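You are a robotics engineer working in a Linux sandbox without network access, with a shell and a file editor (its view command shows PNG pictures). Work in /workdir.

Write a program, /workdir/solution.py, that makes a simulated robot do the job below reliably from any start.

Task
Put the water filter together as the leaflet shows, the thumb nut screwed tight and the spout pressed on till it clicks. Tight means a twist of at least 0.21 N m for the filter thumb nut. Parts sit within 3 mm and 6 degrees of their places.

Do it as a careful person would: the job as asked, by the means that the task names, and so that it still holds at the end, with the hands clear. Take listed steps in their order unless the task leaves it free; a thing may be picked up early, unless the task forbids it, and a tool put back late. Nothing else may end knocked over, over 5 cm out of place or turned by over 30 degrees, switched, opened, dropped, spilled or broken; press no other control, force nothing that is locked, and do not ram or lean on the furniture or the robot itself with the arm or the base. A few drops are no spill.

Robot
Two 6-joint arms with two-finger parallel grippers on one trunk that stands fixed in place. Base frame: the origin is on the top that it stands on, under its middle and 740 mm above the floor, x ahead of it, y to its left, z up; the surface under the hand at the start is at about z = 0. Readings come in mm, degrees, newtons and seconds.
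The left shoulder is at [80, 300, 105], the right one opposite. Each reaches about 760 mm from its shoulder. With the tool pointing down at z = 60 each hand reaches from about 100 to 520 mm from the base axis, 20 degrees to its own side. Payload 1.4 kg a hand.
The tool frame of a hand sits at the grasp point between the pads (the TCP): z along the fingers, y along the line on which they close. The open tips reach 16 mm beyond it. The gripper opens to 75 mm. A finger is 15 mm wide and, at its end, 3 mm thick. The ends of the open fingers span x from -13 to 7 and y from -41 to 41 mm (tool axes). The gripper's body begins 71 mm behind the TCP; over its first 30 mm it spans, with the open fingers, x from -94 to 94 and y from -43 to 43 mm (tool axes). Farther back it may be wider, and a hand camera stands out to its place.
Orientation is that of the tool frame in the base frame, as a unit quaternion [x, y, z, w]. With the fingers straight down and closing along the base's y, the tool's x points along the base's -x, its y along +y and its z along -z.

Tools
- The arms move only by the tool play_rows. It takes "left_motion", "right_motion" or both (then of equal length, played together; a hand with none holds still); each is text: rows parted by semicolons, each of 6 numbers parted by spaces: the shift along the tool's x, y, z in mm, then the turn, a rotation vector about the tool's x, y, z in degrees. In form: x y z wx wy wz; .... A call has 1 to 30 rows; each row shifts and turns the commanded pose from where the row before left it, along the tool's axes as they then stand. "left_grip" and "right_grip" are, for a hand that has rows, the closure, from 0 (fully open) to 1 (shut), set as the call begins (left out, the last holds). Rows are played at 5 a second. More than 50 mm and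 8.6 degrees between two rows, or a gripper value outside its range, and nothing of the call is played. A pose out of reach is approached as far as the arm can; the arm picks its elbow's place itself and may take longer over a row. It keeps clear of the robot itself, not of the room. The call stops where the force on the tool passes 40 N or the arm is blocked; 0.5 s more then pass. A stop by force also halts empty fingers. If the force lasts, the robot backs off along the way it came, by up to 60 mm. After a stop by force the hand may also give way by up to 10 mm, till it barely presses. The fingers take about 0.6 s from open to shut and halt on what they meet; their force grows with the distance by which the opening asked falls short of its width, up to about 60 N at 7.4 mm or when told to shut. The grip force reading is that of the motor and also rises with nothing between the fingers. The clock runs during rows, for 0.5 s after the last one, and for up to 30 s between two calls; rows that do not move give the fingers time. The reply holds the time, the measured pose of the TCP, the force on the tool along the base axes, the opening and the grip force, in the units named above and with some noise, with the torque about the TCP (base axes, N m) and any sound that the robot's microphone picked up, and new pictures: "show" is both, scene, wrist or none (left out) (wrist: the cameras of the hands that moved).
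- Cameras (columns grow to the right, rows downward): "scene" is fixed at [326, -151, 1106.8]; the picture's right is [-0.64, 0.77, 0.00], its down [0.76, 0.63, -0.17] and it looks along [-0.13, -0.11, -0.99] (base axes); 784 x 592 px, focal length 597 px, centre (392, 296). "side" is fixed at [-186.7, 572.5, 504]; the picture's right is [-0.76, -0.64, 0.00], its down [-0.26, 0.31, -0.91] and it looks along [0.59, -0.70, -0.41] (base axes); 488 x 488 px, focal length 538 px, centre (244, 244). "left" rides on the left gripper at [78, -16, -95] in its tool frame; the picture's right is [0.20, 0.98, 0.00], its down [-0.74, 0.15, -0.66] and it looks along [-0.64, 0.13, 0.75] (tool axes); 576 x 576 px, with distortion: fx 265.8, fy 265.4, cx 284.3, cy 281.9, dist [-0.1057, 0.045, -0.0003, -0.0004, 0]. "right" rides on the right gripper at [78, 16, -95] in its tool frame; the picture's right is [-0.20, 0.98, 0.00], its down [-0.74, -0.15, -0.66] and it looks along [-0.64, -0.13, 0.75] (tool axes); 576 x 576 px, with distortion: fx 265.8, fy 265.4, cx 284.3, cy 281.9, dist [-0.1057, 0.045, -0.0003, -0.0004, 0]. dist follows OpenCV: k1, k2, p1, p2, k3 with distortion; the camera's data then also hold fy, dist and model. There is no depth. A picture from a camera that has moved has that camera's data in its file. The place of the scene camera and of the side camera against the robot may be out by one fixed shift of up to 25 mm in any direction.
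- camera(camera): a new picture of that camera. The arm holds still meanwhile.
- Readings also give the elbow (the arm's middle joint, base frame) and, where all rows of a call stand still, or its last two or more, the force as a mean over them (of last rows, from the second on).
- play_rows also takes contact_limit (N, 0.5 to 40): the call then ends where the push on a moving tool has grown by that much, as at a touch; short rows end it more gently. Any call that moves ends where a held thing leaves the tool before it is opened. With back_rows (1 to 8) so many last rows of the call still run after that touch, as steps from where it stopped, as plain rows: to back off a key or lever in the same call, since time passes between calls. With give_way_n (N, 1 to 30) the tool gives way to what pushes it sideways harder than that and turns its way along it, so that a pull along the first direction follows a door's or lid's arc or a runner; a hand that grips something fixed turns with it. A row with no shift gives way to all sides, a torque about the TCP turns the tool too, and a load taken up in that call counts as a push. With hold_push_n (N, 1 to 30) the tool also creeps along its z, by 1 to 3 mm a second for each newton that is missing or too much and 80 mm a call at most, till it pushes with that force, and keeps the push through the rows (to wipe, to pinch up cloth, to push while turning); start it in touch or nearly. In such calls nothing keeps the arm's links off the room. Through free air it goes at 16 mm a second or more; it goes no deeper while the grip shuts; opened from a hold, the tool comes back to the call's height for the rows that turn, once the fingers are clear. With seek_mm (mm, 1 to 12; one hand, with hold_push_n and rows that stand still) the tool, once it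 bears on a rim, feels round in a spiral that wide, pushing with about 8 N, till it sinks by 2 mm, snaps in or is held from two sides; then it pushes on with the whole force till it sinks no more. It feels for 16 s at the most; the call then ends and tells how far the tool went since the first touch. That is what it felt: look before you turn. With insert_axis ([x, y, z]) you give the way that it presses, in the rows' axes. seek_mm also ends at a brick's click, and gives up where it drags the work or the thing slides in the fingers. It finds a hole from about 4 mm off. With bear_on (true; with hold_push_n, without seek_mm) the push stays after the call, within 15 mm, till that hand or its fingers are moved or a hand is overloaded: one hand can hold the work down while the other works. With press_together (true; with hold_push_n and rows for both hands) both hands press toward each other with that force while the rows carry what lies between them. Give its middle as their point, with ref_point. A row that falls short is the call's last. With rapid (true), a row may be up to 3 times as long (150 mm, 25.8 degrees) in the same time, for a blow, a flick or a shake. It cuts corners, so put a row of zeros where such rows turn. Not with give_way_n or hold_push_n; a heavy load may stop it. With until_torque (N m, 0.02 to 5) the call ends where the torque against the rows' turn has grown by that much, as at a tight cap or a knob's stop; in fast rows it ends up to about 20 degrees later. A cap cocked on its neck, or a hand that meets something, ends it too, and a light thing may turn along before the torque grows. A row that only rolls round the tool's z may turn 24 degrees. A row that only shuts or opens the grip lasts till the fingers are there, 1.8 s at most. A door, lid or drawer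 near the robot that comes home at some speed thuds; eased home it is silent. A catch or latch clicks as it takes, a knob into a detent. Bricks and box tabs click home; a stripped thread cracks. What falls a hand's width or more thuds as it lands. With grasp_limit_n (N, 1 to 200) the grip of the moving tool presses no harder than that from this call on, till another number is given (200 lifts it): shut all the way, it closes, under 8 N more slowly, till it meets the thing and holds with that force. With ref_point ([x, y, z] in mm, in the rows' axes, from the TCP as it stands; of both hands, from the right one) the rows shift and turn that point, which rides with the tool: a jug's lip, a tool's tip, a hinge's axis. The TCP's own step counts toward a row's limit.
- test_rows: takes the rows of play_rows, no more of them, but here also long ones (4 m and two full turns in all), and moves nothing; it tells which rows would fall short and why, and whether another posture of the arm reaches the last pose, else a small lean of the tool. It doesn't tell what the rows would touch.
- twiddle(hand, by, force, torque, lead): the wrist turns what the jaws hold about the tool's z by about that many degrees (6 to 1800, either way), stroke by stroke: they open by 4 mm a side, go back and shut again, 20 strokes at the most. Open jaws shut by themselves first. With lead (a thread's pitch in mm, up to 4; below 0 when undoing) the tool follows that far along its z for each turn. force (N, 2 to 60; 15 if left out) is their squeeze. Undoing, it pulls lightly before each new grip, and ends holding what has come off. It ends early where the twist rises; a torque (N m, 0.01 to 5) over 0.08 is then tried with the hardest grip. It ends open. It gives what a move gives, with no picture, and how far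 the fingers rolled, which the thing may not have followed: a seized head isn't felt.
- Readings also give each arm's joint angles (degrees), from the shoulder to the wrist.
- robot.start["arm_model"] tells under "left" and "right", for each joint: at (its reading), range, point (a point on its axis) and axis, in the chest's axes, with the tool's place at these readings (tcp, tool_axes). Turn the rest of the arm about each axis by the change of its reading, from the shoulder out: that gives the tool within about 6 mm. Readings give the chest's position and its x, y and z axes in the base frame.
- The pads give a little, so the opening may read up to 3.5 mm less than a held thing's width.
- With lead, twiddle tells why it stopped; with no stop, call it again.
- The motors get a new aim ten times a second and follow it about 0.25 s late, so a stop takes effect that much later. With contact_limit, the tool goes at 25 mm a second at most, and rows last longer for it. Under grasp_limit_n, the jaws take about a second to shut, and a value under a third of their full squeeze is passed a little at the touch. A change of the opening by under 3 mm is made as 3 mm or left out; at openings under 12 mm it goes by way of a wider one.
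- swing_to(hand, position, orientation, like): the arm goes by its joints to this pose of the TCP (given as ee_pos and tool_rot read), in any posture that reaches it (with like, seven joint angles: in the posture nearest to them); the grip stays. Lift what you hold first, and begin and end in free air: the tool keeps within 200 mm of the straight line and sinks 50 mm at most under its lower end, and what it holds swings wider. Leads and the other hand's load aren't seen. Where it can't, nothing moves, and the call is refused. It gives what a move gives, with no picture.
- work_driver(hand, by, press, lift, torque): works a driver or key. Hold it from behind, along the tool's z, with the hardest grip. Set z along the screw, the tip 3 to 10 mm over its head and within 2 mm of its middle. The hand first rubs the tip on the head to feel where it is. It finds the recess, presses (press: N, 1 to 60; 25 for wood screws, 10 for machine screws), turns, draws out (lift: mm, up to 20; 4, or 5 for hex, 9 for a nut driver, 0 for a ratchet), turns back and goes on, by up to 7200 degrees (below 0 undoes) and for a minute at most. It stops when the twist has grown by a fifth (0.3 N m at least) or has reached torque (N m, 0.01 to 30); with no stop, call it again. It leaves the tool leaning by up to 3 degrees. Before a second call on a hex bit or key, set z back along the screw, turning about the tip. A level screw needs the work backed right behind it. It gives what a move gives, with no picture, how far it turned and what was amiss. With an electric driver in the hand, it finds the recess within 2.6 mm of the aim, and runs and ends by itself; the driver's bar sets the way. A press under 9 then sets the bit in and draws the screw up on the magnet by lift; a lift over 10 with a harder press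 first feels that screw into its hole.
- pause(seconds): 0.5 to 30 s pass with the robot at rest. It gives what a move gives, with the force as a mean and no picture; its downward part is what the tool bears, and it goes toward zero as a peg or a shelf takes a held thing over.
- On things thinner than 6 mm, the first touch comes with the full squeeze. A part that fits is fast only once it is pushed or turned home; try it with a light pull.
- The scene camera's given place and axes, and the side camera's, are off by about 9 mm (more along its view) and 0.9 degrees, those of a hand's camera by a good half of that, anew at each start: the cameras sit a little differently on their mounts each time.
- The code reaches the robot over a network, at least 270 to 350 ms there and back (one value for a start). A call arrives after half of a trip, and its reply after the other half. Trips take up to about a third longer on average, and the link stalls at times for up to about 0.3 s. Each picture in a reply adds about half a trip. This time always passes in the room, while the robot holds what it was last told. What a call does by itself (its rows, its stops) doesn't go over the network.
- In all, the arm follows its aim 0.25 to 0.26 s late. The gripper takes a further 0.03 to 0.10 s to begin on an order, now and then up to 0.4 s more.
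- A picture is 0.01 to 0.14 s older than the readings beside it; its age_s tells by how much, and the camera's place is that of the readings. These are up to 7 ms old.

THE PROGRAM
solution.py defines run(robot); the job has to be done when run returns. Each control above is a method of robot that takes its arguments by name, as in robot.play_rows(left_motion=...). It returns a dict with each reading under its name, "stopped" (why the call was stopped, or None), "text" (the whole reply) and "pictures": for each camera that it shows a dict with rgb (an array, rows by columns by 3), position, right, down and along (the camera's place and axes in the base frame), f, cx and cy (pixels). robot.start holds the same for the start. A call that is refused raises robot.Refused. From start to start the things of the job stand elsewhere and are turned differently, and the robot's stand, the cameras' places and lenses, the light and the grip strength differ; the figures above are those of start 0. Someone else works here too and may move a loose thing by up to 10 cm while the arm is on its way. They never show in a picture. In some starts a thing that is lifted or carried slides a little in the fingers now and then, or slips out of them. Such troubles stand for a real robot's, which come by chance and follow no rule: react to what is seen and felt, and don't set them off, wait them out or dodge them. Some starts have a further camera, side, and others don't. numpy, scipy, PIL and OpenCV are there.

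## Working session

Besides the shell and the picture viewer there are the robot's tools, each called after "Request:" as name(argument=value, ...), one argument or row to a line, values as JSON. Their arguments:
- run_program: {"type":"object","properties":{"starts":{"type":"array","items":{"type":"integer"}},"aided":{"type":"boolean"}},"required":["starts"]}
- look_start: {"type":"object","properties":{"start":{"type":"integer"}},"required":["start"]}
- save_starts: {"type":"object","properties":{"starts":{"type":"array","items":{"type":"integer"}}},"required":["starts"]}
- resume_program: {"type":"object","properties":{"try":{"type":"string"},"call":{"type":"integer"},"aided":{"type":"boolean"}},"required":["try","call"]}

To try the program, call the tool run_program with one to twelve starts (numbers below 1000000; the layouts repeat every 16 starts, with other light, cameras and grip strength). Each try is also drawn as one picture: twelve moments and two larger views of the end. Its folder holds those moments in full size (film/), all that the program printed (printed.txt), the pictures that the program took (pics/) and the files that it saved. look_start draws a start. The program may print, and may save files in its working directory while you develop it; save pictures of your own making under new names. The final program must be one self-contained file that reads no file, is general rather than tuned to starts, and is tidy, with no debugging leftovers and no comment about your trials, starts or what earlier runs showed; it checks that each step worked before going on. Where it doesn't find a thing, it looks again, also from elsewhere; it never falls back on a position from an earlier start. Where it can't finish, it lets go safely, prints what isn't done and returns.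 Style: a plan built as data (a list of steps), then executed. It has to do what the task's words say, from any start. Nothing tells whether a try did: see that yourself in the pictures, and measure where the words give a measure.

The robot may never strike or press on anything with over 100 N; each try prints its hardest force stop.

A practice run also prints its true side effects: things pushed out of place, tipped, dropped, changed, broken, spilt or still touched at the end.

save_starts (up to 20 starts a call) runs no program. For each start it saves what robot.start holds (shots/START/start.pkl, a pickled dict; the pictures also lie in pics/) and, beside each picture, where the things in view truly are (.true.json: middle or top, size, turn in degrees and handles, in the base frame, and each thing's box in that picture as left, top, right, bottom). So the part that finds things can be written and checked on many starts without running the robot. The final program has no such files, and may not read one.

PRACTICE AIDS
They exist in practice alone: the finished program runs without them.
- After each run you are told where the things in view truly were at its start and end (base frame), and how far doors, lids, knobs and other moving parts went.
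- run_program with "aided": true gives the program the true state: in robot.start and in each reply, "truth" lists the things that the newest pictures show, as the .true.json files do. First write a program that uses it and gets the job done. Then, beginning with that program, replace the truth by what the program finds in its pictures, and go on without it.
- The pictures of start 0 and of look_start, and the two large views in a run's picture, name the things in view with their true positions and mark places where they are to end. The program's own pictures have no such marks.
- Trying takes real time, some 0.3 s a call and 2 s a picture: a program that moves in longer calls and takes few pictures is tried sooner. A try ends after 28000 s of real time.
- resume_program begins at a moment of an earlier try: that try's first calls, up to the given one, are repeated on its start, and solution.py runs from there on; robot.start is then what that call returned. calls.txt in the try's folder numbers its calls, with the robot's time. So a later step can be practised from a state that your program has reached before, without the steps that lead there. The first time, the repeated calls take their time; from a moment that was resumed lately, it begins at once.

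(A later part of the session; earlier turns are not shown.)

```bash
cd /workdir && cat src/h_job.py src/i_plan.py
```

```text
# ---------------------------------------------------------------- holds

class Grip:
    """How a kind of part is held: `holds` are poses of the tool in the part's axes, best first."""

    def __init__(self, width, spare, force, holds):
        self.width, self.open, self.force, self.holds = width, min(width + spare, OPEN), force, holds


def pinch(axes, point, depth=11.0):
    """The tool's pose with a point between the pads, `depth` beyond the TCP."""
    return Pose(axes, np.asarray(point, float) - axes @ [(depth - 15.0) / 2.0, 0.0, depth])


def round_grip(width, force, z, leans, depth=11.0):
    return Grip(width, 16.0, force, [pinch(attitude(0.0, lean), [0.0, 0.0, z], depth) for lean in leans])


def spout_holds(leans):
    return [pinch(attitude(yaw, lean), [0.0, 0.0, 94.0]) for lean in leans for yaw in (0.0, 180.0)]


GRIPS = {
    "ring": Grip(4.0, 9.0, 15.0, [pinch(turn(EY, -lean) @ attitude(yaw, 0.0), [-26.0, 0.0, 2.0], 13.0)
                                  for lean in (25.0, 33.0) for yaw in (90.0, -90.0)]),
    "disc": round_grip(44.0, 36.0, 4.2, (16.0, 24.0, 32.0, 40.0), 13.5),
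    "sleeve": round_grip(55.5, 15.0, 85.0, (26.0, 34.0, 42.0, 50.0)),
    "lid": round_grip(59.0, 40.0, 11.0, (14.0, 22.0, 30.0, 38.0)),
    "nut": round_grip(31.0, 40.0, 12.0, (12.0, 20.0, 28.0, 36.0)),
    "spout": Grip(7.4, 20.0, 45.0, spout_holds((18.0, 26.0, 34.0, 42.0))),
}
GRIPS.update({name + " cartridge": round_grip(44.0, 30.0, 20.0, (16.0, 24.0, 32.0, 40.0)) for name in ("carbon", "resin", "mineral")})
WIDE = ("ring", "sleeve")
ROD_TOP, ROD_SHOULDER = 164.0, 134.0
NIPPLE_TOP, SPOUT_SEAT = 39.0, 26.0
NUT_START, NUT_SEAT = 159.3, 152.0
TWIST = 0.31


# ---------------------------------------------------------------- the job

class Job:
    """The steps of the work. Each checks its result and raises Trouble where that is wanting."""

    def __init__(self, cell):
        self.cell = cell
        self.base = next(thing for thing in cell.unseen + cell.things if thing.kind == "base")
        self.arm, self.source, self.taken = cell.arms[0], None, None
        self.fitted, self.idle_twists = [], []

    def part(self, kind):
        """The next part of a kind, searched for if need be."""
        loose = [thing for thing in self.cell.all(kind) if thing not in self.fitted]
        loose.sort(key=lambda thing: thing.standing() * (1e4 * (thing.parent is None) + 1e4 * thing.doubted
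                                                         + np.linalg.norm(thing.pose.origin - self.base.pose.origin)))
        thing = (loose + [thing for thing in self.cell.unseen if thing.kind == kind])[0]
        self.cell.hunt(thing)
        self.cell.hunt(self.base)
        return thing

    # -- choosing

    def spins(self, arm, hold, origins):
        """(cost, poses) for a round part upright at some places, with the hand leaning away from its arm first."""
        radial = bearing(origins[0] - arm.stand) - bearing(hold.axes[:, 2])
        return [(abs(aside) / 30.0, [Pose(turn(EZ, radial + aside), origin) for origin in origins])
                for aside in sorted(np.arange(-120.0, 121.0, 10.0), key=abs)]

    def sources(self, thing, arm, hold):
        return [(0.0, [thing.pose])] if thing.shape.turned else self.spins(arm, hold, [thing.pose.origin])

    def targets(self, thing, arm, hold):
        if thing.kind == "spout":
            return [(abs(off) / 60.0, [self.base.pose * Pose(turn(EZ, off), [NIPPLE, 0.0, z]) for z in (NIPPLE_TOP + 20.0, SPOUT_SEAT)])
                    for off in sorted(np.arange(-120.0, 121.0, 10.0), key=abs)]
        return self.spins(arm, hold, [self.base.pose([0.0, 0.0, z]) for z in (ROD_TOP + 20.0, ROD_TOP - 8.0)])

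    def stance(self, thing, arm, hold, options):
        """The merit of the best of some (cost, poses of a part) for a hold, and its first pose."""
        cell, grip, best = self.cell, GRIPS[thing.kind], (-np.inf, None)
        for cost, poses in options:
            if best[0] > 8.0 - cost:
                break
            merit = min(8.0, *(cell.ease(arm, pose * hold) for pose in poses))
            if merit > 0.0:
                merit = min(merit, 4.0 + 8.0 * min(cell.clearance(arm, pose * hold, gap, [thing])
                                                   for pose in poses for gap in (grip.open, grip.width)))
            best = max(best, (merit - cost * (merit > 0.0) * min(merit, 8.0) / 8.0, poses[0]), key=lambda pair: pair[0])
        return best

    def choose(self, thing):
        """The arm for a part, and the tool's pose in the part's axes, that suit both picking and fitting."""
        choices = []
        for arm in self.cell.arms:
            for rank, hold in enumerate(GRIPS[thing.kind].holds):
                merit, pose = self.stance(thing, arm, hold, self.sources(thing, arm, hold))
                if merit > -3.0:
                    merit = min(merit, self.stance(thing, arm, hold, self.targets(thing, arm, hold))[0])
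                choices.append((merit - 0.5 * rank * (merit > 0.0) * min(merit, 8.0) / 8.0, arm, thing.pose.inverse() * pose * hold))
        merit, arm, grasp = max(choices, key=lambda choice: choice[0])
        note("choose", thing.kind, arm.name, np.array([c[0] for c in choices]))
        if merit < -3.0:
            raise Trouble("no hand can get at the %s" % thing.kind)
        return arm, grasp

    # -- picking

    def approach(self, thing, arm, grasp):
        """Bring the open fingers round a part by sight."""
        cell, self.arm = self.cell, arm
        top = np.max(thing.pose(thing.shape.pieces[:, :3])[:, 2])
        clear = top - (thing.pose * grasp)([0.0, 0.0, 16.0])[2]
        for lift, move in ((clear + 45.0, cell.travel), (clear + 8.0, Arm.glide)):
            goal = thing.pose * grasp
            move(arm, cell.raised(arm, goal, goal.origin[2] + lift), grip=GRIPS[thing.kind].open)
            cell.look(arm)
            if not thing.found and not thing.parent and not thing.doubted:
                cell.look(arm)
            moved = (thing.pose * grasp).minus(goal)
            if thing.doubted or self.base.doubted and thing.parent or np.linalg.norm(moved[:3]) > 12.0 or np.linalg.norm(moved[3:]) > 15.0:
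                raise Mishap("the %s is not where it was" % thing.kind)
        arm.settle(thing.pose * grasp, TIPS, 1.7)
        note("at", arm.pose.minus(thing.pose * grasp))

    def seize(self, thing, grasp):
        arm, grip = self.arm, GRIPS[thing.kind]
        arm.grip(0.0, rows=8, grasp_limit_n=grip.force)
        note("gap", arm.gap)
        if not max(grip.width - 5.0, 0.8) < arm.gap < grip.width + 3.5:
            raise Mishap("the fingers did not get the %s" % thing.kind)
        self.source, self.taken = thing.pose, arm.pose
        aside = arm.pose.inverse()(thing.pose(grasp(TIPS)))[1]
        thing.put(Pose(None, -aside * arm.pose.axes[:, 1]) * thing.pose, np.zeros(6), arm)
        thing.loosen([0.7, 0.4, 0.6, 1.0, 1.0, 1.0] if thing.kind in FAINT else [1.0, 0.6, 0.8, 2.0, 3.0, 2.0], TIPS)
        arm.held = thing

    def pick(self, thing):
        if thing.kind == "spout" and not thing.parent:
            for swing in (55.0, -55.0):
                self.cell.inspect(thing.pose(50.0 * EZ), swing)
            self.cell.hunt(thing)
        arm, grasp = self.choose(thing)
        self.approach(thing, arm, grasp)
        self.seize(thing, grasp)
        if not self.threaded(thing):
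            self.cell.rise(arm, arm.pose.origin[2] + 45.0)
        self.watch()
        note("in hand", thing.local.minus(grasp.inverse()), np.degrees(thing.pose.axes[:2, 2]))

    def holding(self):
        return self.arm.held and self.arm.gap > max(GRIPS[self.arm.held.kind].width - 9.0, 0.8)

    def askew(self):
        """Whether the held part has swung far round between the pads."""
        thing = self.arm.held
        return (self.taken.axes @ thing.local.axes)[2, 2] < np.cos(np.radians(45.0 if thing.kind == "spout" else 15.0))

    def watch(self):
        """Look, allowing for the held part to have moved in the fingers; tell whether it shows."""
        arm, thing = self.arm, self.arm.held
        thing.loosen(np.array([0.5, 0.2, 0.5, 0.4, 1.5, 0.4]) * (0.4 if thing.kind in FAINT else 1.0), TIPS)
        view = self.cell.look(arm)
        if not self.holding():
            raise Mishap("the %s has slipped out" % thing.kind)
        if not thing.found or thing.match < 0.7:
            self.seek_in_hand(view)
        if self.askew():
            raise Mishap("the %s has turned in the fingers" % thing.kind)
        return thing.found

    def seek_in_hand(self, view):
        """Search for the held part where it may have slid or swung to between the pads."""
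        arm, thing, belief = self.arm, self.arm.held, self.cell.belief
        slides = np.mgrid[-12:13:1.5, :1, -12:13:1.5].reshape(3, -1).T
        offers = []
        for angle in np.arange(-75.0, 76.0, 5.0):
            swung = Pose(turn(EY, angle), TIPS) * Pose(None, -TIPS) * thing.local
            axes, origins = arm.pose.axes @ swung.axes, arm.pose(swung.origin + slides)
            scores = likeness([view], thing.shape, axes, origins, 0.4, 72) - 0.004 * np.linalg.norm(slides, axis=1) - 0.001 * abs(angle)
            offers.append((scores.max(), Pose(axes, origins[np.argmax(scores)])))
        before, cover, found, match = thing.local, belief.cover.copy(), thing.found, thing.match
        thing.put(max(offers, key=lambda offer: offer[0])[1], [1.5, 0.6, 1.5, 1.2, 3.0, 1.2], arm)
        absorb(belief, view, [thing], self.cell.things)
        note("slid?", thing.found, "%.2f -> %.2f" % (match, thing.match), thing.local.minus(before))
        if thing.match < (max(0.72, match + 0.25) if thing.kind in FAINT else max(0.62, match + 0.1)):
            thing.local, belief.cover, thing.found = before, cover, found

    # -- placing

    def axis(self, thing):
        """Where on the base a part goes, and the height of the pin that it goes onto."""
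        return (NIPPLE, NIPPLE_TOP) if thing.kind == "spout" else (0.0, ROD_TOP)

    def offset(self, thing):
        """A part's place, measured from the foot of its pin in the base's axes."""
        return self.base.pose.inverse()(thing.pose.origin) - self.axis(thing)[0] * EX

    def astride(self, thing):
        return np.linalg.norm(self.offset(thing)[:2])

    def threaded(self, thing):
        return (self.offset(thing)[2] < self.axis(thing)[1] - 2.0 and thing.pose.axes[2, 2] > np.cos(np.radians(14.0))
                and self.astride(thing) < (20.0 if thing.kind in WIDE else 6.0))

    def over(self, z, aside=(0.0, 0.0), axes=None):
        """The tool's pose with the held part upright on its pin's axis, its foot at a height."""
        thing = self.arm.held
        place = self.base.pose([self.axis(thing)[0] + aside[0], aside[1], z])
        return Pose(righted(thing.pose.axes) if axes is None else axes, place) * thing.local.inverse()

    def lower(self, z, aside=(0.0, 0.0), **options):
        """Take the held part along its pin's axis; tell how far above that height it has stayed."""
        arm = self.arm
        arm.glide(arm.trimmed(self.over(z, aside), arm.held.local.origin), 8.0, **options)
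        note_offset(self, arm, z)
        return self.offset(arm.held)[2] - z

    def carry(self):
        """Bring the held part over its pin, following the base if that has been moved."""
        cell, arm, thing = self.cell, self.arm, self.arm.held
        for _ in range(4):
            cell.hunt(self.base)
            hold = thing.local.inverse()
            merit, pose = self.stance(thing, arm, hold, self.targets(thing, arm, hold))
            if merit < -3.0:
                self.put_back()
                raise Mishap("the %s cannot be fitted as it is held" % thing.kind)
            cell.travel(arm, pose * hold)
            self.watch()
            if self.base.found and self.astride(thing) < 12.0:
                return
        raise Mishap("the base does not show under the %s" % thing.kind)

    def enter(self, z, slack):
        """Centre the held part over its pin, lower it to a height, and see that it has gone on."""
        arm, thing, top = self.arm, self.arm.held, self.axis(self.arm.held)[1]
        self.lower(top + 8.0)
        seen = self.watch()
        if self.base.doubted or self.astride(thing) > 8.0:
            raise Mishap("the %s is no longer over its place" % thing.kind)
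        if self.astride(thing) > 0.7 or self.offset(thing)[2] > top + 9.0:
            arm.settle(self.over(top + 5.0), thing.local.origin, [0.9, 0.9, 4.0])
            note_offset(self, arm, "settled")
        down = self.slide(z, slack)
        if seen > self.watch() and thing.kind not in FAINT:
            self.put_back()
            raise Mishap("the %s no longer shows in the fingers" % thing.kind)
        if not down or not self.threaded(thing):
            self.lift_off()
            raise Mishap("the %s has missed its pin" % thing.kind)

    def slide(self, z, slack):
        """Lower the held part to within `slack` of a height, centring it anew where it catches; tell whether it got there."""
        thing = self.arm.held
        for k, aside in enumerate([(0.0, 0.0)] * 2 + [1.6 * heading(a) for a in range(0, 360, 90)]):
            if k:
                self.lower(self.offset(thing)[2] + 6.0)
                self.watch()
            if z > self.offset(thing)[2] or self.lower(z, aside, free=slack + 1.0) < slack:
                return True
        return False

    def lowest(self, seat):
        """The least height to which the hand can take the held part without meeting anything."""
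        thing = self.arm.held
        return next((z for z in np.arange(seat, ROD_TOP - 9.0, 1.5)
                     if self.cell.ease(self.arm, self.over(z)) > 1.0
                     and self.cell.clearance(self.arm, self.over(z), GRIPS[thing.kind].open, [thing]) > 2.0), max(seat, ROD_TOP - 9.0))

    def let_go(self):
        arm, thing = self.arm, self.arm.held
        arm.grip(GRIPS[thing.kind].open)
        arm.held = None
        return thing

    def expect(self, thing, z):
        """Take a part to rest on its pin at a height."""
        play = 1.5 if thing.kind in WIDE else 0.5
        pose = Pose(righted(thing.pose.axes), self.base.pose([self.axis(thing)[0], 0.0, z]))
        tilt = 2.0 if thing.kind == "spout" else 0.7
        thing.put(pose, [play, play, 1.0, tilt, tilt, 2.0 * thing.shape.turned], self.base)

    def lose(self, thing):
        """Take a part to have fallen somewhere near."""
        thing.put(Pose(righted(thing.pose.axes), at_height(thing.pose.origin, 0.0)), np.zeros(6))
        thing.doubt(250.0)
        self.fitted = [other for other in self.fitted if other is not thing]

    def put_back(self):
        """Set the held part down where it was taken from."""
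        cell, arm, thing = self.cell, self.arm, self.arm.held
        self.lift_off()
        goal, middle = self.source * thing.local.inverse(), thing.shape.height / 2.0 * EZ
        if cell.ease(arm, goal) < 0.0 or self.askew() and thing.shape.height < 50.0:
            goal = Pose(self.taken.axes, self.source(middle) - self.taken.axes @ thing.local(middle))
        cell.travel(arm, cell.raised(arm, goal, goal.origin[2] + 45.0))
        arm.glide(goal, 8.0, free=0.0)
        self.let_go().put(self.source, lying(2.5, 4.0 * thing.shape.turned))
        cell.rise(arm)

    def lift_off(self):
        """Raise the held part clear of its pin, if it is near that."""
        thing = self.arm.held
        if self.astride(thing) < 40.0:
            bottom = thing.pose(thing.shape.pieces[:, :3])[:, 2].min()
            self.cell.rise(self.arm, self.arm.pose.origin[2] + self.axis(thing)[1] + 20.0 - bottom)

    def seated(self, thing, seat):
        """Look whether a part lies at its height on its pin, and not caught above it."""
        cell, arm, (x, top) = self.cell, self.arm, self.axis(thing)
        self.expect(thing, seat)
        cell.rise(arm, 210.0)
        views = [cell.look(arm)]
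        for swing in (50.0, -50.0):
            if not thing.found:
                cell.hunt(self.base)
                views += filter(None, [cell.inspect(thing.pose(thing.shape.height / 2.0 * EZ), swing, arm)])
        note("seat", thing.found, "%.2f" % thing.match, self.offset(thing))
        if not thing.found:
            play = 3.0 if thing.kind in WIDE else 0.7
            places = self.base.pose(np.mgrid[-2:3, -2:3, seat:top + 2.0].reshape(3, -1).T * [play, play, 1.0] + x * EX)
            scores = likeness(views, thing.shape, thing.pose.axes, places, 0.0, 90)
            note("scan", scores.max(), self.base.pose.inverse()(places[np.argmax(scores)]))
            if scores.max() < 0.3:
                self.lose(thing)
                raise Mishap("the %s is not on its pin" % thing.kind)
            thing.put(Pose(thing.pose.axes, places[np.argmax(scores)]), [1.0, 1.0, 1.0, 2.0, 2.0, 2.0 * thing.shape.turned], self.base)
        return abs(self.offset(thing)[2] - seat) < 3.0 and self.astride(thing) < 3.5

    # -- the steps

    def survey(self):
        cell = self.cell
        for arm in cell.arms:
            cell.rise(arm)
            cell.park(arm)
        cell.overview()
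        for thing in [thing for thing in cell.unseen if thing.kind in ON_TABLE]:
            cell.hunt(thing)
        for tray in cell.all("tray"):
            for swing in (0.0, 60.0, -60.0):
                cell.inspect(tray.pose.origin, swing)
        for thing in list(cell.unseen):
            cell.hunt(thing)
        cell.inspect(self.base.pose([20.0, 0.0, 40.0]))

    def thread(self, kind, seat):
        """Put a part onto its pin and see it down to its seat."""
        thing = self.arm.held or self.part(kind)
        if thing.parent is not self.base or not self.seated(thing, seat):
            if not self.arm.held:
                self.pick(thing)
            slack = 4.0 if kind in ("sleeve", "lid", "nut", "spout") else 6.0
            if not self.threaded(thing):
                self.carry()
                self.enter(max(self.axis(thing)[1] - 9.0, seat - 2.0), slack)
            end = seat + 3.0 if kind in ("nut", "spout") else self.lowest(seat + 1.0)
            for z in (ROD_SHOULDER - 10.0, end) if end < ROD_SHOULDER - 14.0 else (end,):
                self.slide(z, slack)
            self.expect(self.let_go(), seat)
            if not self.seated(thing, seat):
                raise Mishap("the %s does not sit in its place" % kind)
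        self.fitted.append(thing)

    def on_nut(self, arm, lean, angle):
        nut = self.cell.all("nut")[0]
        return pinch(attitude(bearing(self.base.pose.origin - arm.stand) + angle, lean), self.base.pose([0.0, 0.0, nut.local.origin[2] + 12.0]))

    def sweep(self):
        """The arm, its lean, and the angles between which it can turn the nut."""
        choices = []
        for arm, lean in product(self.cell.arms, (12.0, 17.0, 23.0, 30.0, 38.0, 46.0)):
            ends = [next((a for a in sense * np.arange(0.0, 100.0, 4.0) if self.cell.ease(arm, self.on_nut(arm, lean, a + 4.0 * sense)) < 3.0),
                         sense * 100.0) for sense in (1.0, -1.0)]
            choices.append((ends[0] - ends[1] - 2.0 * lean, arm, lean, *ends))
        _, arm, lean, high, low = max(choices, key=lambda choice: choice[0])
        if high - low < 40.0:
            raise Trouble("no hand can turn the nut")
        return arm, lean, high, low

    def wind_back(self, arm, lean, angle):
        """Take the open fingers round the nut to an angle, and centre them on it by sight."""
        nut, grip = self.cell.all("nut")[0], GRIPS["nut"]
        if arm is self.arm and np.linalg.norm(arm.pose(TIPS) - nut.pose([0.0, 0.0, 12.0])) < 9.0:
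            now = wrap(bearing(-arm.pose.axes[:, 0]) - bearing(self.base.pose.origin - arm.stand))
            angles = np.r_[np.linspace(now, angle, int(abs(angle - now) / 17.0) + 2)[1:-1], angle - 5.0, angle - 1.5, angle]
            arm.follow([arm.aim(self.on_nut(arm, lean, a)) for a in angles], rapid=True, free=0.0)
        else:
            self.approach(nut, arm, nut.pose.inverse() * self.on_nut(arm, lean, angle))
        nut.loosen([0.1, 0.1, 0.5, 0.1, 0.1, 0.0])
        self.base.loosen(lying(0.8, 2.0))
        self.cell.look(arm)
        miss = np.linalg.norm(arm.pose(TIPS) - self.on_nut(arm, lean, angle)(TIPS))
        note("nut", nut.found, nut.local.origin, "miss %.1f" % miss, "base", self.base.pose.origin[:2], "%.1f" % bearing(self.base.pose.axes[:, 0]))
        if self.base.doubted or miss > (grip.open - grip.width) / 2.0:
            raise Mishap("the nut is not between the fingers")
        if miss > 1.2:
            arm.glide(arm.trimmed(self.on_nut(arm, lean, angle), TIPS))

    def wind(self, arm, lean, angles, push, **options):
        """Turn the gripped nut through some angles, bearing down on it; gives the twist that is read."""
        arm.follow([arm.bearing_down(arm.aim(self.on_nut(arm, lean, a)), push) for a in angles], rest=2, free=0.0, **options)
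        note("wind", "%.0f" % angles[-1], "T %.2f" % arm.torque[2], "F", arm.force, "gap", arm.gap, "off", self.base.pose.inverse()(arm.pose(TIPS)))
        if arm.gap < GRIPS["nut"].width - 6.0:
            raise Mishap("the nut has left the fingers")
        return arm.torque[2]

    def run_down(self):
        """Turn the nut with a light grip, stroke by stroke, till it bears on the lid."""
        arm, lean, high, low = self.sweep()
        note("sweep", arm.name, lean, high, low)
        for _ in range(int(4000.0 / (high - low))):
            self.wind_back(arm, lean, high)
            angles = np.linspace(high, low, int((high - low) / 15.0) + 2)[1:]
            twist = self.wind(arm, lean, angles, 1.5, wait=3, grip=0.0, grasp_limit_n=12.0, rapid=True, until_torque=0.25)
            arm.grip(GRIPS["nut"].open, rows=2)
            if self.cell.all("nut")[0].local.origin[2] < NUT_SEAT + 2.5 and twist > np.median(self.idle_twists or [0.1]) + 0.07:
                return
            self.idle_twists.append(twist)
        raise Trouble("the nut does not go down")

    def tighten(self):
        """Turn the nut on in small steps, with a firm grip, till the twist is well over what is asked."""
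        arm, lean, high, low = self.sweep()
        idle = np.median(self.idle_twists or [0.1])
        for _ in range(4):
            self.wind_back(arm, lean, high - 5.0)
            arm.grip(0.0, grasp_limit_n=32.0)
            for angle in np.arange(high - 17.0, low, -12.0):
                twist = self.wind(arm, lean, [angle + 6.0, angle], 8.0) - idle
                if twist > TWIST:
                    break
            self.wind(arm, lean, [angle + 1.0], 0.0)
            arm.grip(GRIPS["nut"].open)
            if twist > TWIST:
                self.cell.rise(arm)
                return
        raise Trouble("the nut does not get tight")

    def aim_spout(self):
        """Take hold of the spout where it stands on the nipple, and turn it to point outward."""
        cell, spout = self.cell, self.cell.all("spout")[0]
        for _ in range(3):
            yaw, choices = bearing(spout.local.axes[:, 0]), []
            for arm, (rank, hold), share in product(cell.arms, enumerate(spout_holds((12.0, 6.0, 18.0, 26.0))), (1.0, 0.6)):
                poses = [self.base.pose * Pose(turn(EZ, yaw * (1.0 - k)), spout.local.origin) for k in (0.0, share / 2.0, share)]
                merit = self.stance(spout, arm, hold, [(0.0, poses)])[0]
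                choices.append((min(merit, 5.0) - 0.3 * rank * (merit > 0.0) - 4.0 * (share < 1.0), arm, hold, share))
            merit, arm, hold, share = max(choices, key=lambda choice: choice[0])
            note("spout yaw %.1f" % yaw, arm.name, share, merit, bearing(hold.axes[:, 2]), np.degrees(np.arccos(-hold.axes[2, 2])))
            self.approach(spout, arm, hold)
            self.seize(spout, hold)
            self.watch()
            for _ in range(2):
                self.turn_spout(yaw * (1.0 - share))
            if share == 1.0:
                return
            self.expect(self.let_go(), SPOUT_SEAT + 1.0)
        raise Trouble("the spout cannot be turned outward")

    def turn_spout(self, yaw):
        arm, spout = self.arm, self.arm.held
        pose = self.base.pose.inverse() * spout.pose
        now = bearing(pose.axes[:, 0])
        if abs(now - yaw) > 1.2:
            yaws = np.r_[np.linspace(now, yaw, int(abs(now - yaw) / 5.0) + 2)[1:], yaw]
            arm.follow([arm.aim(self.over(pose.origin[2], axes=self.base.pose.axes @ turn(EZ, a))) for a in yaws], free=0.0)
            self.base.loosen(lying(0.5, 0.7))
            self.watch()
        note("turned", self.offset(spout), "%.1f" % bearing((self.base.pose.inverse() * spout.pose).axes[:, 0]), np.degrees(spout.pose.axes[:2, 2]), arm.force)

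    def press_spout(self):
        """Press the spout down harder and harder till it clicks, and see that it points outward."""
        spout = self.cell.all("spout")[0]
        if self.arm.held:
            self.expect(self.let_go(), SPOUT_SEAT + 1.0)
        self.aim_spout()
        arm = self.arm
        rest = arm.q + arm.bias
        for force in np.arange(8.0, 45.0, 5.0):
            if "snap" in "".join(each.heard for each in self.cell.arms) or arm.force[2] > 33.0:
                break
            arm.send(arm.spaced([arm.bearing_down(rest, force)]) + [arm.bearing_down(rest, force)] * 3)
            note("press", force, arm.force, arm.torque, self.offset(spout), arm.heard)
        arm.send(arm.spaced([rest]) + [rest])
        self.expect(self.let_go(), SPOUT_SEAT)
        self.cell.look(arm)
        self.cell.rise(arm)
        self.cell.look(arm)
        note("spout", spout.found, self.offset(spout), bearing(spout.local.axes[:, 0]))
        if "snap" not in "".join(each.heard for each in self.cell.arms):
            raise Mishap("the spout has not clicked")
        if abs(bearing(spout.local.axes[:, 0])) > 3.5:
            raise Mishap("the spout does not point outward")

    def withdraw(self):
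        for arm in self.cell.arms:
            self.cell.park(arm)

    # -- when things go wrong

    def regroup(self):
        """Get the hand into free air after a mishap, with what it still holds properly."""
        arm, thing = self.arm, self.arm.held
        if thing and not self.holding():
            arm.held = None
            if self.astride(thing) < 20.0:
                self.expect(thing, self.offset(thing)[2])
            else:
                self.lose(thing)
        if not arm.held:
            arm.grip(min(arm.gap + 16.0, OPEN))
            self.cell.rise(arm)
        elif self.askew():
            self.put_back()
        elif not self.threaded(thing):
            self.lift_off()
            self.cell.rise(arm)

    def leave_off(self):
        """Let go safely and take the hands out of the way."""
        if self.holding() and not self.threaded(self.arm.held):
            self.put_back()
        self.arm.grip(min(self.arm.gap + 16.0, OPEN))
        self.arm.held = None
        self.cell.rise(self.arm)
        self.withdraw()


# ---------------------------------------------------------------- the plan

PLAN = [
    ("find the parts", Job.survey, ()),
    ("fit the seal ring", Job.thread, ("ring", 22.0)),
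    ("fit the first strainer disc", Job.thread, ("disc", 22.0)),
    ("fit the carbon cartridge", Job.thread, ("carbon cartridge", 29.0)),
    ("fit the second strainer disc", Job.thread, ("disc", 59.0)),
    ("fit the resin cartridge", Job.thread, ("resin cartridge", 66.0)),
    ("fit the third strainer disc", Job.thread, ("disc", 96.0)),
    ("fit the mineral cartridge", Job.thread, ("mineral cartridge", 103.0)),
    ("fit the sleeve", Job.thread, ("sleeve", 26.0)),
    ("fit the lid", Job.thread, ("lid", 136.0)),
    ("set the thumb nut on the rod", Job.thread, ("nut", NUT_START)),
    ("run the thumb nut down", Job.run_down, ()),
    ("screw the thumb nut tight", Job.tighten, ()),
    ("set the spout on its nipple", Job.thread, ("spout", SPOUT_SEAT + 1.0)),
    ("press the spout on", Job.press_spout, ()),
    ("take the hands clear", Job.withdraw, ()),
]
ATTEMPTS = 6


def carry_out(job, label, action, arguments):
    """Do one step, starting it anew after a mishap."""
    for attempt in range(ATTEMPTS):
        try:
            if attempt:
                job.regroup()
            return action(job, *arguments)
        except Mishap as mishap:
            print("%s: %s" % (label, mishap))
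    raise Trouble("it went wrong %d times" % ATTEMPTS)


def run(robot):
    job = Job(Cell(robot))
    for done, step in enumerate(PLAN):
        try:
            carry_out(job, *step)
        except (Trouble, robot.Refused) as trouble:
            print("Stopped: %s. Not done: %s." % (trouble, "; ".join(label for label, _, _ in PLAN[done:])))
            with suppress(Trouble, robot.Refused):
                job.leave_off()
            return
    print("The water filter is assembled.")
```

```bash
cd /workdir && cat src/f_arm.py src/g_cell.py
```

```text
# ---------------------------------------------------------------- arms

class Trouble(Exception):
    """A step cannot be done."""


class Mishap(Trouble):
    """A step went wrong in a way that a new attempt may put right."""


class Arm:
    """One arm: where its hand truly is, and how to lead its joints through their friction."""

    BAND = np.array([0.48, 0.38, 1.07, 1.2, 0.8, 0.8])
    BAND_PER_LOAD = np.array([0.0, 0.14, 0.0, 0.0, 1.6, 0.0])
    SAG = np.array([0.0, 0.07, 0.22, 0.28, 0.48, 0.0])
    LASH = np.array([0.18, 0.05, 0.03, 0.06, 0.2, 0.05])
    SLACK = np.array([0.07, 0.04, 0.04, 0.08, 0.1, 0.1])
    STIFFNESS = np.array([80.0, 80.0, 80.0, 30.0, 30.0, 30.0])

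    def __init__(self, robot, belief, name):
        self.robot, self.belief, self.name = robot, belief, name
        self.side = 1 if name == "left" else -1
        self.stand = np.round(robot.start["chest position"]) + [60.0, 300.0 * self.side, 0.0]
        self.foot = Frame(belief, Pose(turn(EY, -0.6), self.stand), [8.0, 4.0, 2.0, 0.35, 0.7, 0.05])
        self.errors = np.array([np.zeros(6), self.SAG, self.LASH, np.zeros(6)])
        belief.join(self, np.r_[0.6, 0.8, 1.2, 2.0, 1.8, 2.8, 0.4 * self.SAG, 0.5 * self.LASH, self.SLACK])
        self.bias, self.drag, self.lean = np.zeros((3, 6))
        self.doubt = np.diag(np.repeat([0.0, 0.3, 0.15], 6) ** 2)
        self.restart(robot.start, 0.2)
        mount = self.read_pose.inverse() * told_pose(robot.start["pictures"][name])
        self.camera = Frame(belief, mount, [4.5, 3.5, 5.0, 0.35, 0.35, 0.35], self)
        self.fingers = Thing(belief, "fingers", Pose(), np.zeros(6), self, finger_shape(OPEN, self.side))
        self.held, self.other, self.finger_looks, self.parked, self.heard = None, None, 0, False, ""

    # -- the true pose

    def shift(self, step):
        self.errors += step.reshape(4, 6)
        self.links = None

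    def terms(self, q, lean):
        """What each row of `errors` is multiplied by: offset, sag, backlash and slack."""
        return np.array([np.ones(6), Kinematics.loads(q), -lean, np.ones(6)])

    def angles(self):
        return self.q + np.sum(self.errors * self.terms(self.q, self.lean), 0)

    def linkage(self):
        if self.links is None:
            self.links = Kinematics.linkage(self.angles())
        return self.links

    @property
    def pose(self):
        return self.foot.pose * self.linkage()[2]

    def jacobian(self):
        points, axes, tool = self.linkage()
        turned = self.foot.pose.axes
        joints = np.vstack([turned @ np.radians(np.cross(axes, tool.origin - points)).T, turned @ axes.T])
        result = levered(self.foot.jacobian(), turned @ tool.origin)
        result[:, self.slots] = np.hstack([joints * term for term in self.terms(self.q, self.lean)])
        return result

    def aim(self, pose):
        """The motor angles at which the tool truly has this pose."""
        links = Kinematics.inverse(self.foot.pose.inverse() * pose)
        return links - np.sum(self.errors * self.terms(links, np.zeros(6)), 0)

    def reached(self, q):
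        """The true pose of the tool at these motor angles."""
        return self.foot.pose * Kinematics.forward(q + np.sum(self.errors * self.terms(q, np.zeros(6)), 0))

    def trimmed(self, goal, point, tilt=0.8, yaw=6.0):
        """A pose close to the goal that asks no joint for a step too small to free it.

        `point` is the spot of the tool that matters most; `tilt` and `yaw` are the degrees
        that count as much as a third of a millimetre there.
        """
        want, have = Kinematics.inverse(self.foot.pose.inverse() * goal), self.angles()
        points, axes, tool = Kinematics.linkage(want)
        effect = np.vstack([np.radians(np.cross(axes, tool(point) - points)).T * 3.0, axes.T / [[tilt], [tilt], [yaw]]])
        choices = []
        for moving in map(np.array, product((False, True), repeat=6)):
            miss = have - want
            miss[moving] = np.linalg.lstsq(effect[:, moving], -effect[:, ~moving] @ miss[~moving], rcond=None)[0]
            if np.all(np.abs(want + miss - have)[moving] > 0.3):
                choices.append((np.sum((effect @ miss) ** 2) + np.sum((0.15 * effect[:, moving]) ** 2), want + miss))
        return self.foot.pose * Kinematics.forward(min(choices, key=lambda choice: choice[0])[1])

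    # -- driving

    def read(self, reply):
        self.reply = dict(reply, pictures=dict(reply.get("pictures") or {}))
        self.read_pose = Pose(Rotation.from_quat(reply[self.name + "_tool_rot"]).as_matrix(), reply[self.name + "_ee_pos"])
        self.gap = reply[self.name + "_finger_gap"]
        self.force = np.array(reply[self.name + "_ft_force"], float)
        self.torque = np.array(reply[self.name + "_torque"], float)
        self.q = Kinematics.inverse(Pose(self.read_pose.axes, self.read_pose.origin - self.stand))
        self.links = None

    def moved(self, reply):
        """Take in the reply to a call that may have moved the arm."""
        before = self.q
        self.read(reply)
        self.heard += str(reply.get("heard", ""))
        travel = self.q - before
        self.lean = np.clip(self.lean + travel / 0.25, -1.0, 1.0)
        keep = np.exp(-np.abs(travel) / 6.0 - 0.03)
        self.errors[3] *= keep
        self.belief.loosen(self.slots[18:], self.SLACK * np.sqrt(1 - keep ** 2), keep)

    def send(self, commands, grip=None, **options):
        """Play a list of commanded joint angles as rows; tell whether all were played."""
        poses = [Kinematics.forward(q) for q in [self.command] + list(commands)]
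        steps = [a.inverse() * b for a, b in zip(poses, poses[1:])]
        options[self.name + "_motion"] = "; ".join(
            " ".join("%.3f" % v for v in np.r_[step.origin, rotvec(step.axes)]) for step in steps)
        if grip is not None:
            options[self.name + "_grip"] = float(np.clip(1.0 - grip / OPEN, 0.0, 1.0))
        self.moved(self.robot.play_rows(**options))
        self.command = np.array(commands[-1])
        stop = self.reply["stopped"] or next((value for key, value in self.reply.items() if "out of reach" in key), None)
        if stop:
            for arm in (self, self.other):
                arm.restart(self.reply, 0.6)
            if "until_torque" not in options:
                raise Mishap("the %s arm was stopped (%s)" % (self.name, stop))
        return not stop

    def restart(self, reply, spread):
        """Take the commanded pose to be the measured one, give or take some degrees a joint."""
        self.read(reply)
        self.command, twists = self.q.copy(), Kinematics.twists(self.q)
        self.doubt[:6] = self.doubt[:, :6] = 0.0
        self.doubt[:6, :6] = twists @ twists.T * spread ** 2

    def band(self, q):
        """By how much a command has to lead each joint to move it against its friction."""
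        return self.BAND + self.BAND_PER_LOAD * np.abs(Kinematics.loads(q)) + self.drag

    def learn(self, sense, stuck, travel):
        """Update the commanded pose, and the joints' bias and drag, from those last led in `sense`."""
        self.doubt += np.diag(np.r_[np.zeros(6), 3.0, 10.0, 10.0, 10.0, 3.0, 3.0, np.ones(6)]) * 1e-4 * min(travel + 3.0, 25.0)
        rows = np.c_[np.linalg.inv(Kinematics.twists(self.q)), np.eye(6), np.diag(sense)][sense != 0.0]
        miss = (self.command - self.q - self.bias - sense * (self.band(self.q) + 0.15 * stuck))[sense != 0.0]
        scatter = rows @ self.doubt @ rows.T
        gain = self.doubt @ rows.T @ np.linalg.inv(scatter + np.diag(0.04 + 0.01 * miss ** 2 / (0.04 + np.diag(scatter))))
        twist, bias, drag = (gain @ miss).reshape(3, 6)
        self.doubt -= gain @ rows @ self.doubt
        self.command = Kinematics.inverse(Pose().nudged(-twist) * Kinematics.forward(self.command))
        self.bias, self.drag = self.bias + bias, np.clip(self.drag + drag, -0.6 * self.BAND, 1.5 * self.BAND)

    def follow(self, path, wait=0, rest=3, free=np.inf, **options):
        """Take the joints through a list of angles, leading each by its dead band.

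        The bands are learnt from moves that end within `free` mm, and so have met nothing.
        """
        start = self.q.copy()
        commands, sense, run = [], np.zeros(6), np.zeros(6)
        last = start - self.errors[2] * self.lean
        for q in path:
            moving = np.abs(q - last) > 0.08
            now = np.where(moving, np.sign(q - last), sense)
            run = np.where(now == sense, run, 0.0) + np.abs(q - last) * moving
            sense, last = now, np.where(moving, q, last)
            lead = np.where(sense, q + sense * (self.band(q) + self.errors[2]), start)
            commands.append(np.clip(lead + self.bias, Kinematics.LOW + 0.3, Kinematics.HIGH - 0.3))
        commands = [self.command] * wait + self.spaced(commands, 2.8 if options.get("rapid") else 1.0) + [commands[-1]] * rest
        whole, self.parked = True, False
        while whole and commands:
            count = len(commands) if len(commands) <= 30 else 26
            whole, commands = self.send(commands[:count], **options), commands[count:]
        if whole and np.linalg.norm(self.reached(path[-1])(TIPS) - self.pose(TIPS)) < free:
            self.learn(sense * (run > 0.2), np.abs(self.q - start) < 0.1, np.abs(self.q - start).max())
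        return whole

    def spaced(self, commands, pace=1.0):
        """The same commands with further ones between them, so that no row is too long."""
        result, last = [], self.command
        for q in commands:
            step = Kinematics.forward(q).minus(Kinematics.forward(last))
            count = int(max(np.linalg.norm(step[:3]) / 42.0, np.linalg.norm(step[3:]) / 7.5, np.abs(q - last).max() / 9.0) / pace) + 1
            result += [last + (q - last) * (k + 1) / count for k in range(count)]
            last = q
        return result

    def line(self, start, end, speed):
        """Joint angles along a straight line, a set for each row, slowing down toward the end."""
        step = end.minus(start)
        count = int(max(np.linalg.norm(step[:3]) / speed, np.linalg.norm(step[3:]) / 6.0)) + 1
        shares = [(k + 1) / count for k in range(count - 1)] + [1 - 0.35 / count, 1 - 0.1 / count, 1.0]
        return [self.aim(start.nudged(step * share)) for share in shares]

    def glide(self, pose, speed=20.0, **options):
        if Kinematics.margin(self.aim(pose)) < -3.0:
            raise Mishap("the %s arm does not reach far enough" % self.name)
        return self.follow(self.line(self.pose, pose, speed), **options)

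    def settle(self, goal, point, within):
        """Bring a point of the tool to its place in a pose, correcting what a first move leaves over."""
        for _ in range(3):
            self.glide(self.trimmed(goal, point), 8.0, free=8.0)
            if np.linalg.norm((self.pose(point) - goal(point)) / within) < 1.0:
                break

    def grip(self, width, rows=5, **options):
        return self.send([self.command] * rows, grip=width, **options)

    def bearing_down(self, q, force):
        """The motor angles that press the fingertips straight down with a force, against something at `q`."""
        points, axes, tool = Kinematics.linkage(q)
        levers = np.cross(axes, tool(TIPS) - points)[:, 2] / 1000.0
        return q - np.degrees(force * levers / self.STIFFNESS)

    def balls(self, pose):
        """The arm with its tool at a pose, as balls (x, y, z, radius) in the room."""
        joints = self.foot.pose(Kinematics.linkage(self.aim(pose))[0][[0, 2, 3]])
        links = np.vstack([np.linspace(joints[0], joints[1], 5), np.linspace(joints[1], joints[2], 6)])
        hand = hand_balls(self.gap, self.side)[::3]
        return np.vstack([np.c_[links, np.full(len(links), 50.0)], np.c_[pose(hand[:, :3]), hand[:, 3] + 10.0]])


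# ---------------------------------------------------------------- the work place

TABLE = np.array([[80.0, -800.0], [540.0, 750.0]])
ON_RIBS = ("ring", "disc")
ON_TABLE = ("tray", "base")
FAINT = ("sleeve", "spout")
PARKING = {"left": 26.0, "right": -70.0}


def thing_balls(thing):
    """A held thing as small balls along its edges, in its holder's axes."""
    middles = thing.shape.pieces[::3, :3]
    return np.c_[thing.local(middles), np.abs(thing.shape.pieces[::3, 6])]


def room_to(thing, points):
    """How far each point is from a thing."""
    local = thing.pose.inverse()(points)
    if thing.kind == "tray":
        out = np.max(np.abs(local[:, :2]) - [111.0, 131.0], 1)
        rim = np.hypot(np.maximum(np.abs(out) - 4.0, 0.0), np.maximum(local[:, 2] - 19.0, 0.0))
        return np.where(out < 0.0, np.minimum(rim, local[:, 2] - TRAY_FLOOR), rim)
    if thing.kind == "ribs":
        return np.linalg.norm(np.maximum(np.abs(np.abs(local) - [9.0, 0.0, 0.0]) - [1.5, 28.0, RIBS], 0.0), axis=1)
    x, inner, outer, low, high = np.array(thing.shape.tubes + thing.shape.hull).T[:, :, None]
    out, up = np.hypot(local[:, 0] - x, local[:, 1]) - outer, np.maximum(local[:, 2] - high, low - local[:, 2])
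    return np.min(np.hypot(np.maximum(out, 0.0), np.maximum(up, 0.0)) + np.minimum(np.maximum(out, up), 0.0), 0)


def self_room(q, balls):
    """How far the hand's balls are from the arm's own foot and upper arm."""
    elbow, _, tool = Kinematics.chain(q)
    points, room = tool(balls[:, :3]), np.inf
    for start, end, radius in ((-105.0 * EZ, np.zeros(3), 58.0), (20.0 * heading(q[0]), elbow, 50.0)):
        share = np.clip((points - start) @ (end - start) / np.sum((end - start) ** 2), 0.0, 1.0)
        room = min(room, np.min(np.linalg.norm(points - start - np.outer(share, end - start), axis=1) - balls[:, 3]) - radius)
    return room


class Cell:
    """The robot and the things around it: looking, and getting about without touching."""

    WANTED = (("tray", "tray", "base"),
              ("ring", "disc", "disc", "disc", "carbon cartridge", "resin cartridge", "mineral cartridge", "lid", "nut"),
              ("sleeve",), ("spout",))

    def __init__(self, robot):
        self.robot, self.belief = robot, Belief()
        self.arms = [Arm(robot, self.belief, name) for name in ("left", "right")]
        self.arms[0].other, self.arms[1].other = self.arms[::-1]
        self.scene = Frame(self.belief, told_pose(robot.start["pictures"]["scene"]), [18.0, 18.0, 20.0, 0.8, 0.8, 0.8])
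        self.resting = {arm.name: arm.balls(self.roost(arm, PARKING[arm.name])) for arm in self.arms}
        self.things = []
        self.unseen = [Thing(self.belief, kind, Pose(), np.zeros(6)) for kind in sum(self.WANTED, ())]

    def all(self, kind):
        return [thing for thing in self.things if thing.kind == kind]

    # -- looking

    def picture(self, arm):
        """A new view from a hand's camera, with the hand itself left out."""
        arm.send([arm.command], show="wrist")
        view = View(arm.reply["pictures"].pop(arm.name), arm.camera)
        if arm.gap > OPEN - 1.0 and arm.finger_looks < 4:
            absorb(self.belief, view, [arm.fingers], [])
            arm.finger_looks += arm.fingers.found
        for block in hand_blocks(arm.gap):
            view.block(arm.camera.local.inverse()(block))
        view.in_front = arm.held if arm.gap > 28.0 else None
        return view

    def look(self, arm):
        """Bring all that a hand's camera shows up to date."""
        view = self.picture(arm)
        self.belief.loosen(arm.slots[:6], np.full(6, 0.02))
        loose = [thing for thing in self.things if not thing.parent]
        for thing in loose:
            thing.loosen(lying(0.15, 0.05 * thing.shape.turned, 0.6 if thing.kind == "spout" else 0.03))
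        absorb(self.belief, view, [thing for thing in self.things if thing.kind != "ribs"], self.things)
        for thing in loose:
            riders = [other for other in self.things if other.parent is thing and other.shown > 0.25]
            thing.found |= 2 * sum(other.found for other in riders) > len(riders)
            if thing.found:
                self.confirm(thing)
            elif thing.shown > 0.6 or sum(other.shown for other in riders) > 1.2:
                thing.doubt()
        self.gather(view)
        return view

    def overview(self):
        """Search the scene camera's picture, with the arms left out."""
        view = View(self.robot.camera(camera="scene")["pictures"]["scene"], self.scene)
        cube = np.mgrid[-1:2:2, -1:2:2, -1:2:2].reshape(3, -1).T
        for arm in self.arms:
            joints = arm.foot.pose(arm.linkage()[0][[0, 2, 3]])
            for a, b in zip(joints, [*joints[1:], arm.pose.origin]):
                view.block(self.scene.pose.inverse()(np.vstack([a + 35.0 * cube, b + 35.0 * cube])))
        self.gather(view)
        return view

    def confirm(self, thing):
        """Note that a close look has shown a thing; a ring or disc is first seen on its two ribs."""
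        if thing.kind in ON_RIBS and not thing.confirmed and thing.pose.origin[2] > RIBS - 2.0:
            tray = min(self.all("tray"), key=lambda tray: np.linalg.norm(tray.pose.origin - thing.pose.origin))
            place = Pose(None, at_height(tray.pose.inverse()(thing.pose.origin), 0.0))
            self.things.append(Thing(self.belief, "ribs", place, np.zeros(6), tray))
        thing.confirmed, thing.doubted = True, False

    # -- searching

    def on_tray(self, points, margin=0.0):
        return np.any([np.all(np.abs(tray.pose.inverse()(points)[..., :2]) < np.array([108.0, 128.0]) - margin, -1)
                       for tray in self.all("tray")] or [np.zeros(points.shape[:-1], bool)], 0)

    def places(self, thing, points):
        """The places over these points of the table at which a thing could stand."""
        laid_out = not thing.confirmed and thing.kind not in ON_TABLE
        free = self.on_tray(points, 8.0) if laid_out else np.ones(len(points), bool)
        z = np.where(self.on_tray(points) & (thing.kind not in ON_TABLE), RIBS if laid_out and thing.kind in ON_RIBS else TRAY_FLOOR, 0.0)
        for other in self.things:
            apart = np.linalg.norm((points - other.pose.origin)[:, :2], axis=1)
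            if other.kind == "ribs" and thing.kind not in ON_TABLE:
                z[apart < 12.0] = RIBS
            elif other is not thing and not other.parent and not other.doubted and (other.kind == "tray") == (thing.kind == "tray"):
                free &= apart > 0.85 * (other.shape.radius + thing.shape.radius)
        return (points * [1.0, 1.0, 0.0] + np.outer(z, EZ))[free]

    def traces(self, thing, view):
        """Good sightings of a thing; the clear sleeve and the shiny spout take several close views."""
        views, least = [view], 0.42
        if thing.kind in FAINT:
            if view.camera is self.scene:
                return []
            views = thing.clues = (thing.clues + [view])[-3:]
            least = {"sleeve": (0.52, 0.42, 0.4), "spout": (1.0, 0.48, 0.44)}[thing.kind][len(views) - 1]
        known = [other for other in self.things if other.standing() and not other.doubted and thing.kind not in ON_TABLE]
        low, high = thing.pose.origin + np.array([[-thing.stray], [thing.stray]]) if thing.confirmed else TABLE
        found = sightings([unexplained(each, known) for each in views], thing.shape, low, high, lambda points: self.places(thing, points))
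        return [(score, pose) for score, pose in found if score > least]

    def gather(self, view):
        """Search a view for what has not been seen yet or is no longer where it was; the clearest first."""
        for kinds in self.WANTED:
            sought = [thing for thing in self.unseen + [thing for thing in self.things if thing.doubted] if thing.kind in kinds]
            offers = [(score, thing, pose) for thing in sought for score, pose in self.traces(thing, view)]
            for score, thing, pose in sorted(offers, key=lambda offer: -offer[0]):
                if thing in sought and len(self.places(thing, pose.origin[None])):
                    sought.remove(thing)
                    self.adopt(view, thing, pose)
                    note("spotted", thing.kind, "%.2f" % score, thing.pose.origin, "%.0f" % bearing(thing.pose.axes[:, 0]))

    def adopt(self, view, thing, pose):
        """Take a thing to be where a search of this view has shown it."""
        thing.put(pose, lying(60.0, 20.0 * thing.shape.turned))
        if thing in self.unseen:
            self.unseen.remove(thing)
            self.things.append(thing)
        self.belief.cover, _ = refine(self.belief, view, [thing], self.things, self.belief.cover,
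                                      np.zeros(len(self.belief.cover)), (1.3, 1.0, 0.8))
        thing.loosen(lying(0.3, 0.3 * thing.shape.turned) * np.linalg.norm(view.eye.origin - pose.origin) / view.focal[0])
        thing.doubted, thing.clues = False, []

    def lookouts(self, thing):
        """Take one view after another in which a thing may show: near its last place, then all round."""
        centres = [tray.pose.origin for tray in self.all("tray")]
        if thing.confirmed:
            last = at_height(thing.pose.origin, 20.0)
            centres = [last] + [last + 0.8 * thing.stray * heading(a) for a in range(0, 360, 60)]
        holder = next((arm for arm in self.arms if arm.held), None)
        for k, centre in enumerate(centres):
            for swing in (0.0, 60.0, -60.0) if k == 0 or not thing.confirmed else (0.0,):
                yield self.inspect(centre, swing, holder)
            yield self.overview()
        for arm in [holder] if holder else self.arms:
            for out in (-40.0, -10.0, 20.0):
                self.perch(arm, out * arm.side)
                yield self.overview()
                yield self.look(arm)

    def hunt(self, thing):
        """Look from here and there till a thing is found."""
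        views = self.lookouts(thing)
        while thing in self.unseen or thing.doubted:
            if next(views, "none left") == "none left":
                raise Trouble("the %s is nowhere to be seen" % thing.kind)

    # -- getting about

    def clearance(self, arm, pose, gap=None, skip=()):
        """The least distance of the hand, and of what it holds, from the table, the things and the other arm."""
        balls = hand_balls(arm.gap if gap is None else gap, arm.side)
        if arm.held and arm.held not in skip:
            balls = np.vstack([balls, thing_balls(arm.held)])
        points = pose(balls[:, :3])
        room = np.minimum(points[:, 2], np.linalg.norm(points[:, :2], axis=1) - 55.0)
        for thing in self.things:
            if thing.standing() and thing not in skip:
                room = np.minimum(room, room_to(thing, points))
        others = self.resting[arm.other.name]
        room = np.minimum(room, np.min(np.linalg.norm(points[:, None] - others[:, :3], axis=2) - others[:, 3], 1) - 45.0)
        return np.min(room - balls[:, 3])

    def ease(self, arm, pose):
        """Degrees to the nearest joint stop at a pose, or less where the hand nears its own arm."""
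        q = arm.aim(pose)
        return min(Kinematics.margin(q), self_room(q, hand_balls(OPEN, arm.side)[::2]) / 2.0)

    def raised(self, arm, pose, z):
        """The pose lifted to a height, leaning outward as far as the wrist needs there."""
        across = heading(bearing(pose.origin - arm.stand) - 90.0)
        poses = [Pose(turn(across, lean) @ pose.axes, at_height(pose.origin, max(z, pose.origin[2]))) for lean in range(0, 60, 2)]
        return max(poses, key=lambda each: min(Kinematics.margin(arm.aim(each)), 3.5))

    def route(self, arm, goal):
        """Joint angles that take the hand to a pose, no higher over the things than is needed."""
        start, routes, balls = arm.pose, [], hand_balls(OPEN, arm.side)[::2]
        enough = min(22.0, self.clearance(arm, start) - 1.5, self.clearance(arm, goal) - 1.5)
        for z in [0.0] + list(np.arange(max(min(start.origin[2], goal.origin[2]), 60.0) + 20.0, 330.0, 25.0)):
            first, last = (self.raised(arm, pose, z) if z > pose.origin[2] else pose for pose in (start, goal))
            a, b = arm.aim(first), arm.aim(last)
            if z > 0.0 and min(Kinematics.margin(a), Kinematics.margin(b)) < -3.0:
                continue
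            count = int(max(np.abs(b - a).max() / 5.5, np.linalg.norm(last.origin - first.origin) / 32.0)) + 2
            middle = [a + (b - a) * share for share in np.sin(np.linspace(0, np.pi / 2, count + 3)[1:]) ** 2]
            path = ((arm.line(start, first, 25.0)[:-2] if first is not start else []) + middle
                    + (arm.line(last, goal, 25.0) if last is not goal else []))
            room = min(min(self.clearance(arm, arm.reached(q)), self_room(q, balls) + 15.0) for q in path)
            routes.append((room, path))
            if room > enough:
                break
        return max(routes, key=lambda route: route[0])[1]

    def travel(self, arm, goal, **options):
        """Take the hand to a pose in free air, with the other arm out of the way."""
        if self.ease(arm, goal) < -3.0:
            raise Mishap("the %s arm does not reach far enough" % arm.name)
        self.park(arm.other)
        arm.follow(self.route(arm, goal), **options)

    def rise(self, arm, z=225.0):
        """Straight up out of whatever stands around the hand."""
        start = arm.pose
        if start.origin[2] < z - 5.0:
            count = int((z - start.origin[2]) / 16.0) + 2
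            arm.follow([arm.aim(self.raised(arm, start, each)) for each in np.linspace(start.origin[2], z, count)[1:]])

    def roost(self, arm, out):
        return Pose(attitude(out, 28.0), at_height(arm.stand + 200.0 * heading(out), 250.0))

    def perch(self, arm, out):
        self.travel(arm, self.roost(arm, out))

    def park(self, arm):
        if not arm.parked:
            arm.follow(self.route(arm, self.roost(arm, PARKING[arm.name])))
            arm.parked = True

    def vantage(self, arm, point, swing):
        """A pose from which the hand's camera looks down at a point, about `swing` off the way out from its arm."""
        choices, outward = [], bearing(point - arm.stand)
        for lean, roll, aside in product(np.arange(6.0, 52.0, 8.0), np.arange(-110.0, 111.0, 20.0), np.arange(-80.0, 81.0, 20.0)):
            axes = attitude(outward + aside, lean) @ turn(EZ, roll)
            eye = Pose(axes) * arm.camera.local
            for tilt, height in product((28.0, 18.0), (230.0, 185.0)):
                ray = eye.axes @ turn(EX, tilt) @ EZ
                pose = Pose(axes, point - eye.origin - ray * (point[2] - height - eye.origin[2]) / ray[2])
                twisted = abs(wrap(bearing(pose.origin - arm.stand) - outward - aside))
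                choices.append((6.0 * ray[2] - tilt / 15.0 - height / 60.0 + abs(wrap(bearing(ray) - outward - swing)) / 20.0 + twisted / 40.0, pose))
        return next((pose for _, pose in sorted(choices, key=lambda choice: choice[0])
                     if self.ease(arm, pose) > 4.0 and self.clearance(arm, pose) > 20.0), None)

    def inspect(self, point, swing=0.0, arm=None):
        """Look down at a point, with a hand that is busy or else with the one that suits best."""
        for arm in [arm] if arm else sorted(self.arms, key=lambda arm: abs(np.linalg.norm(point - arm.stand) - 400.0)):
            pose = self.vantage(arm, point, swing)
            if pose:
                self.travel(arm, pose)
                return self.look(arm)
        return None
```

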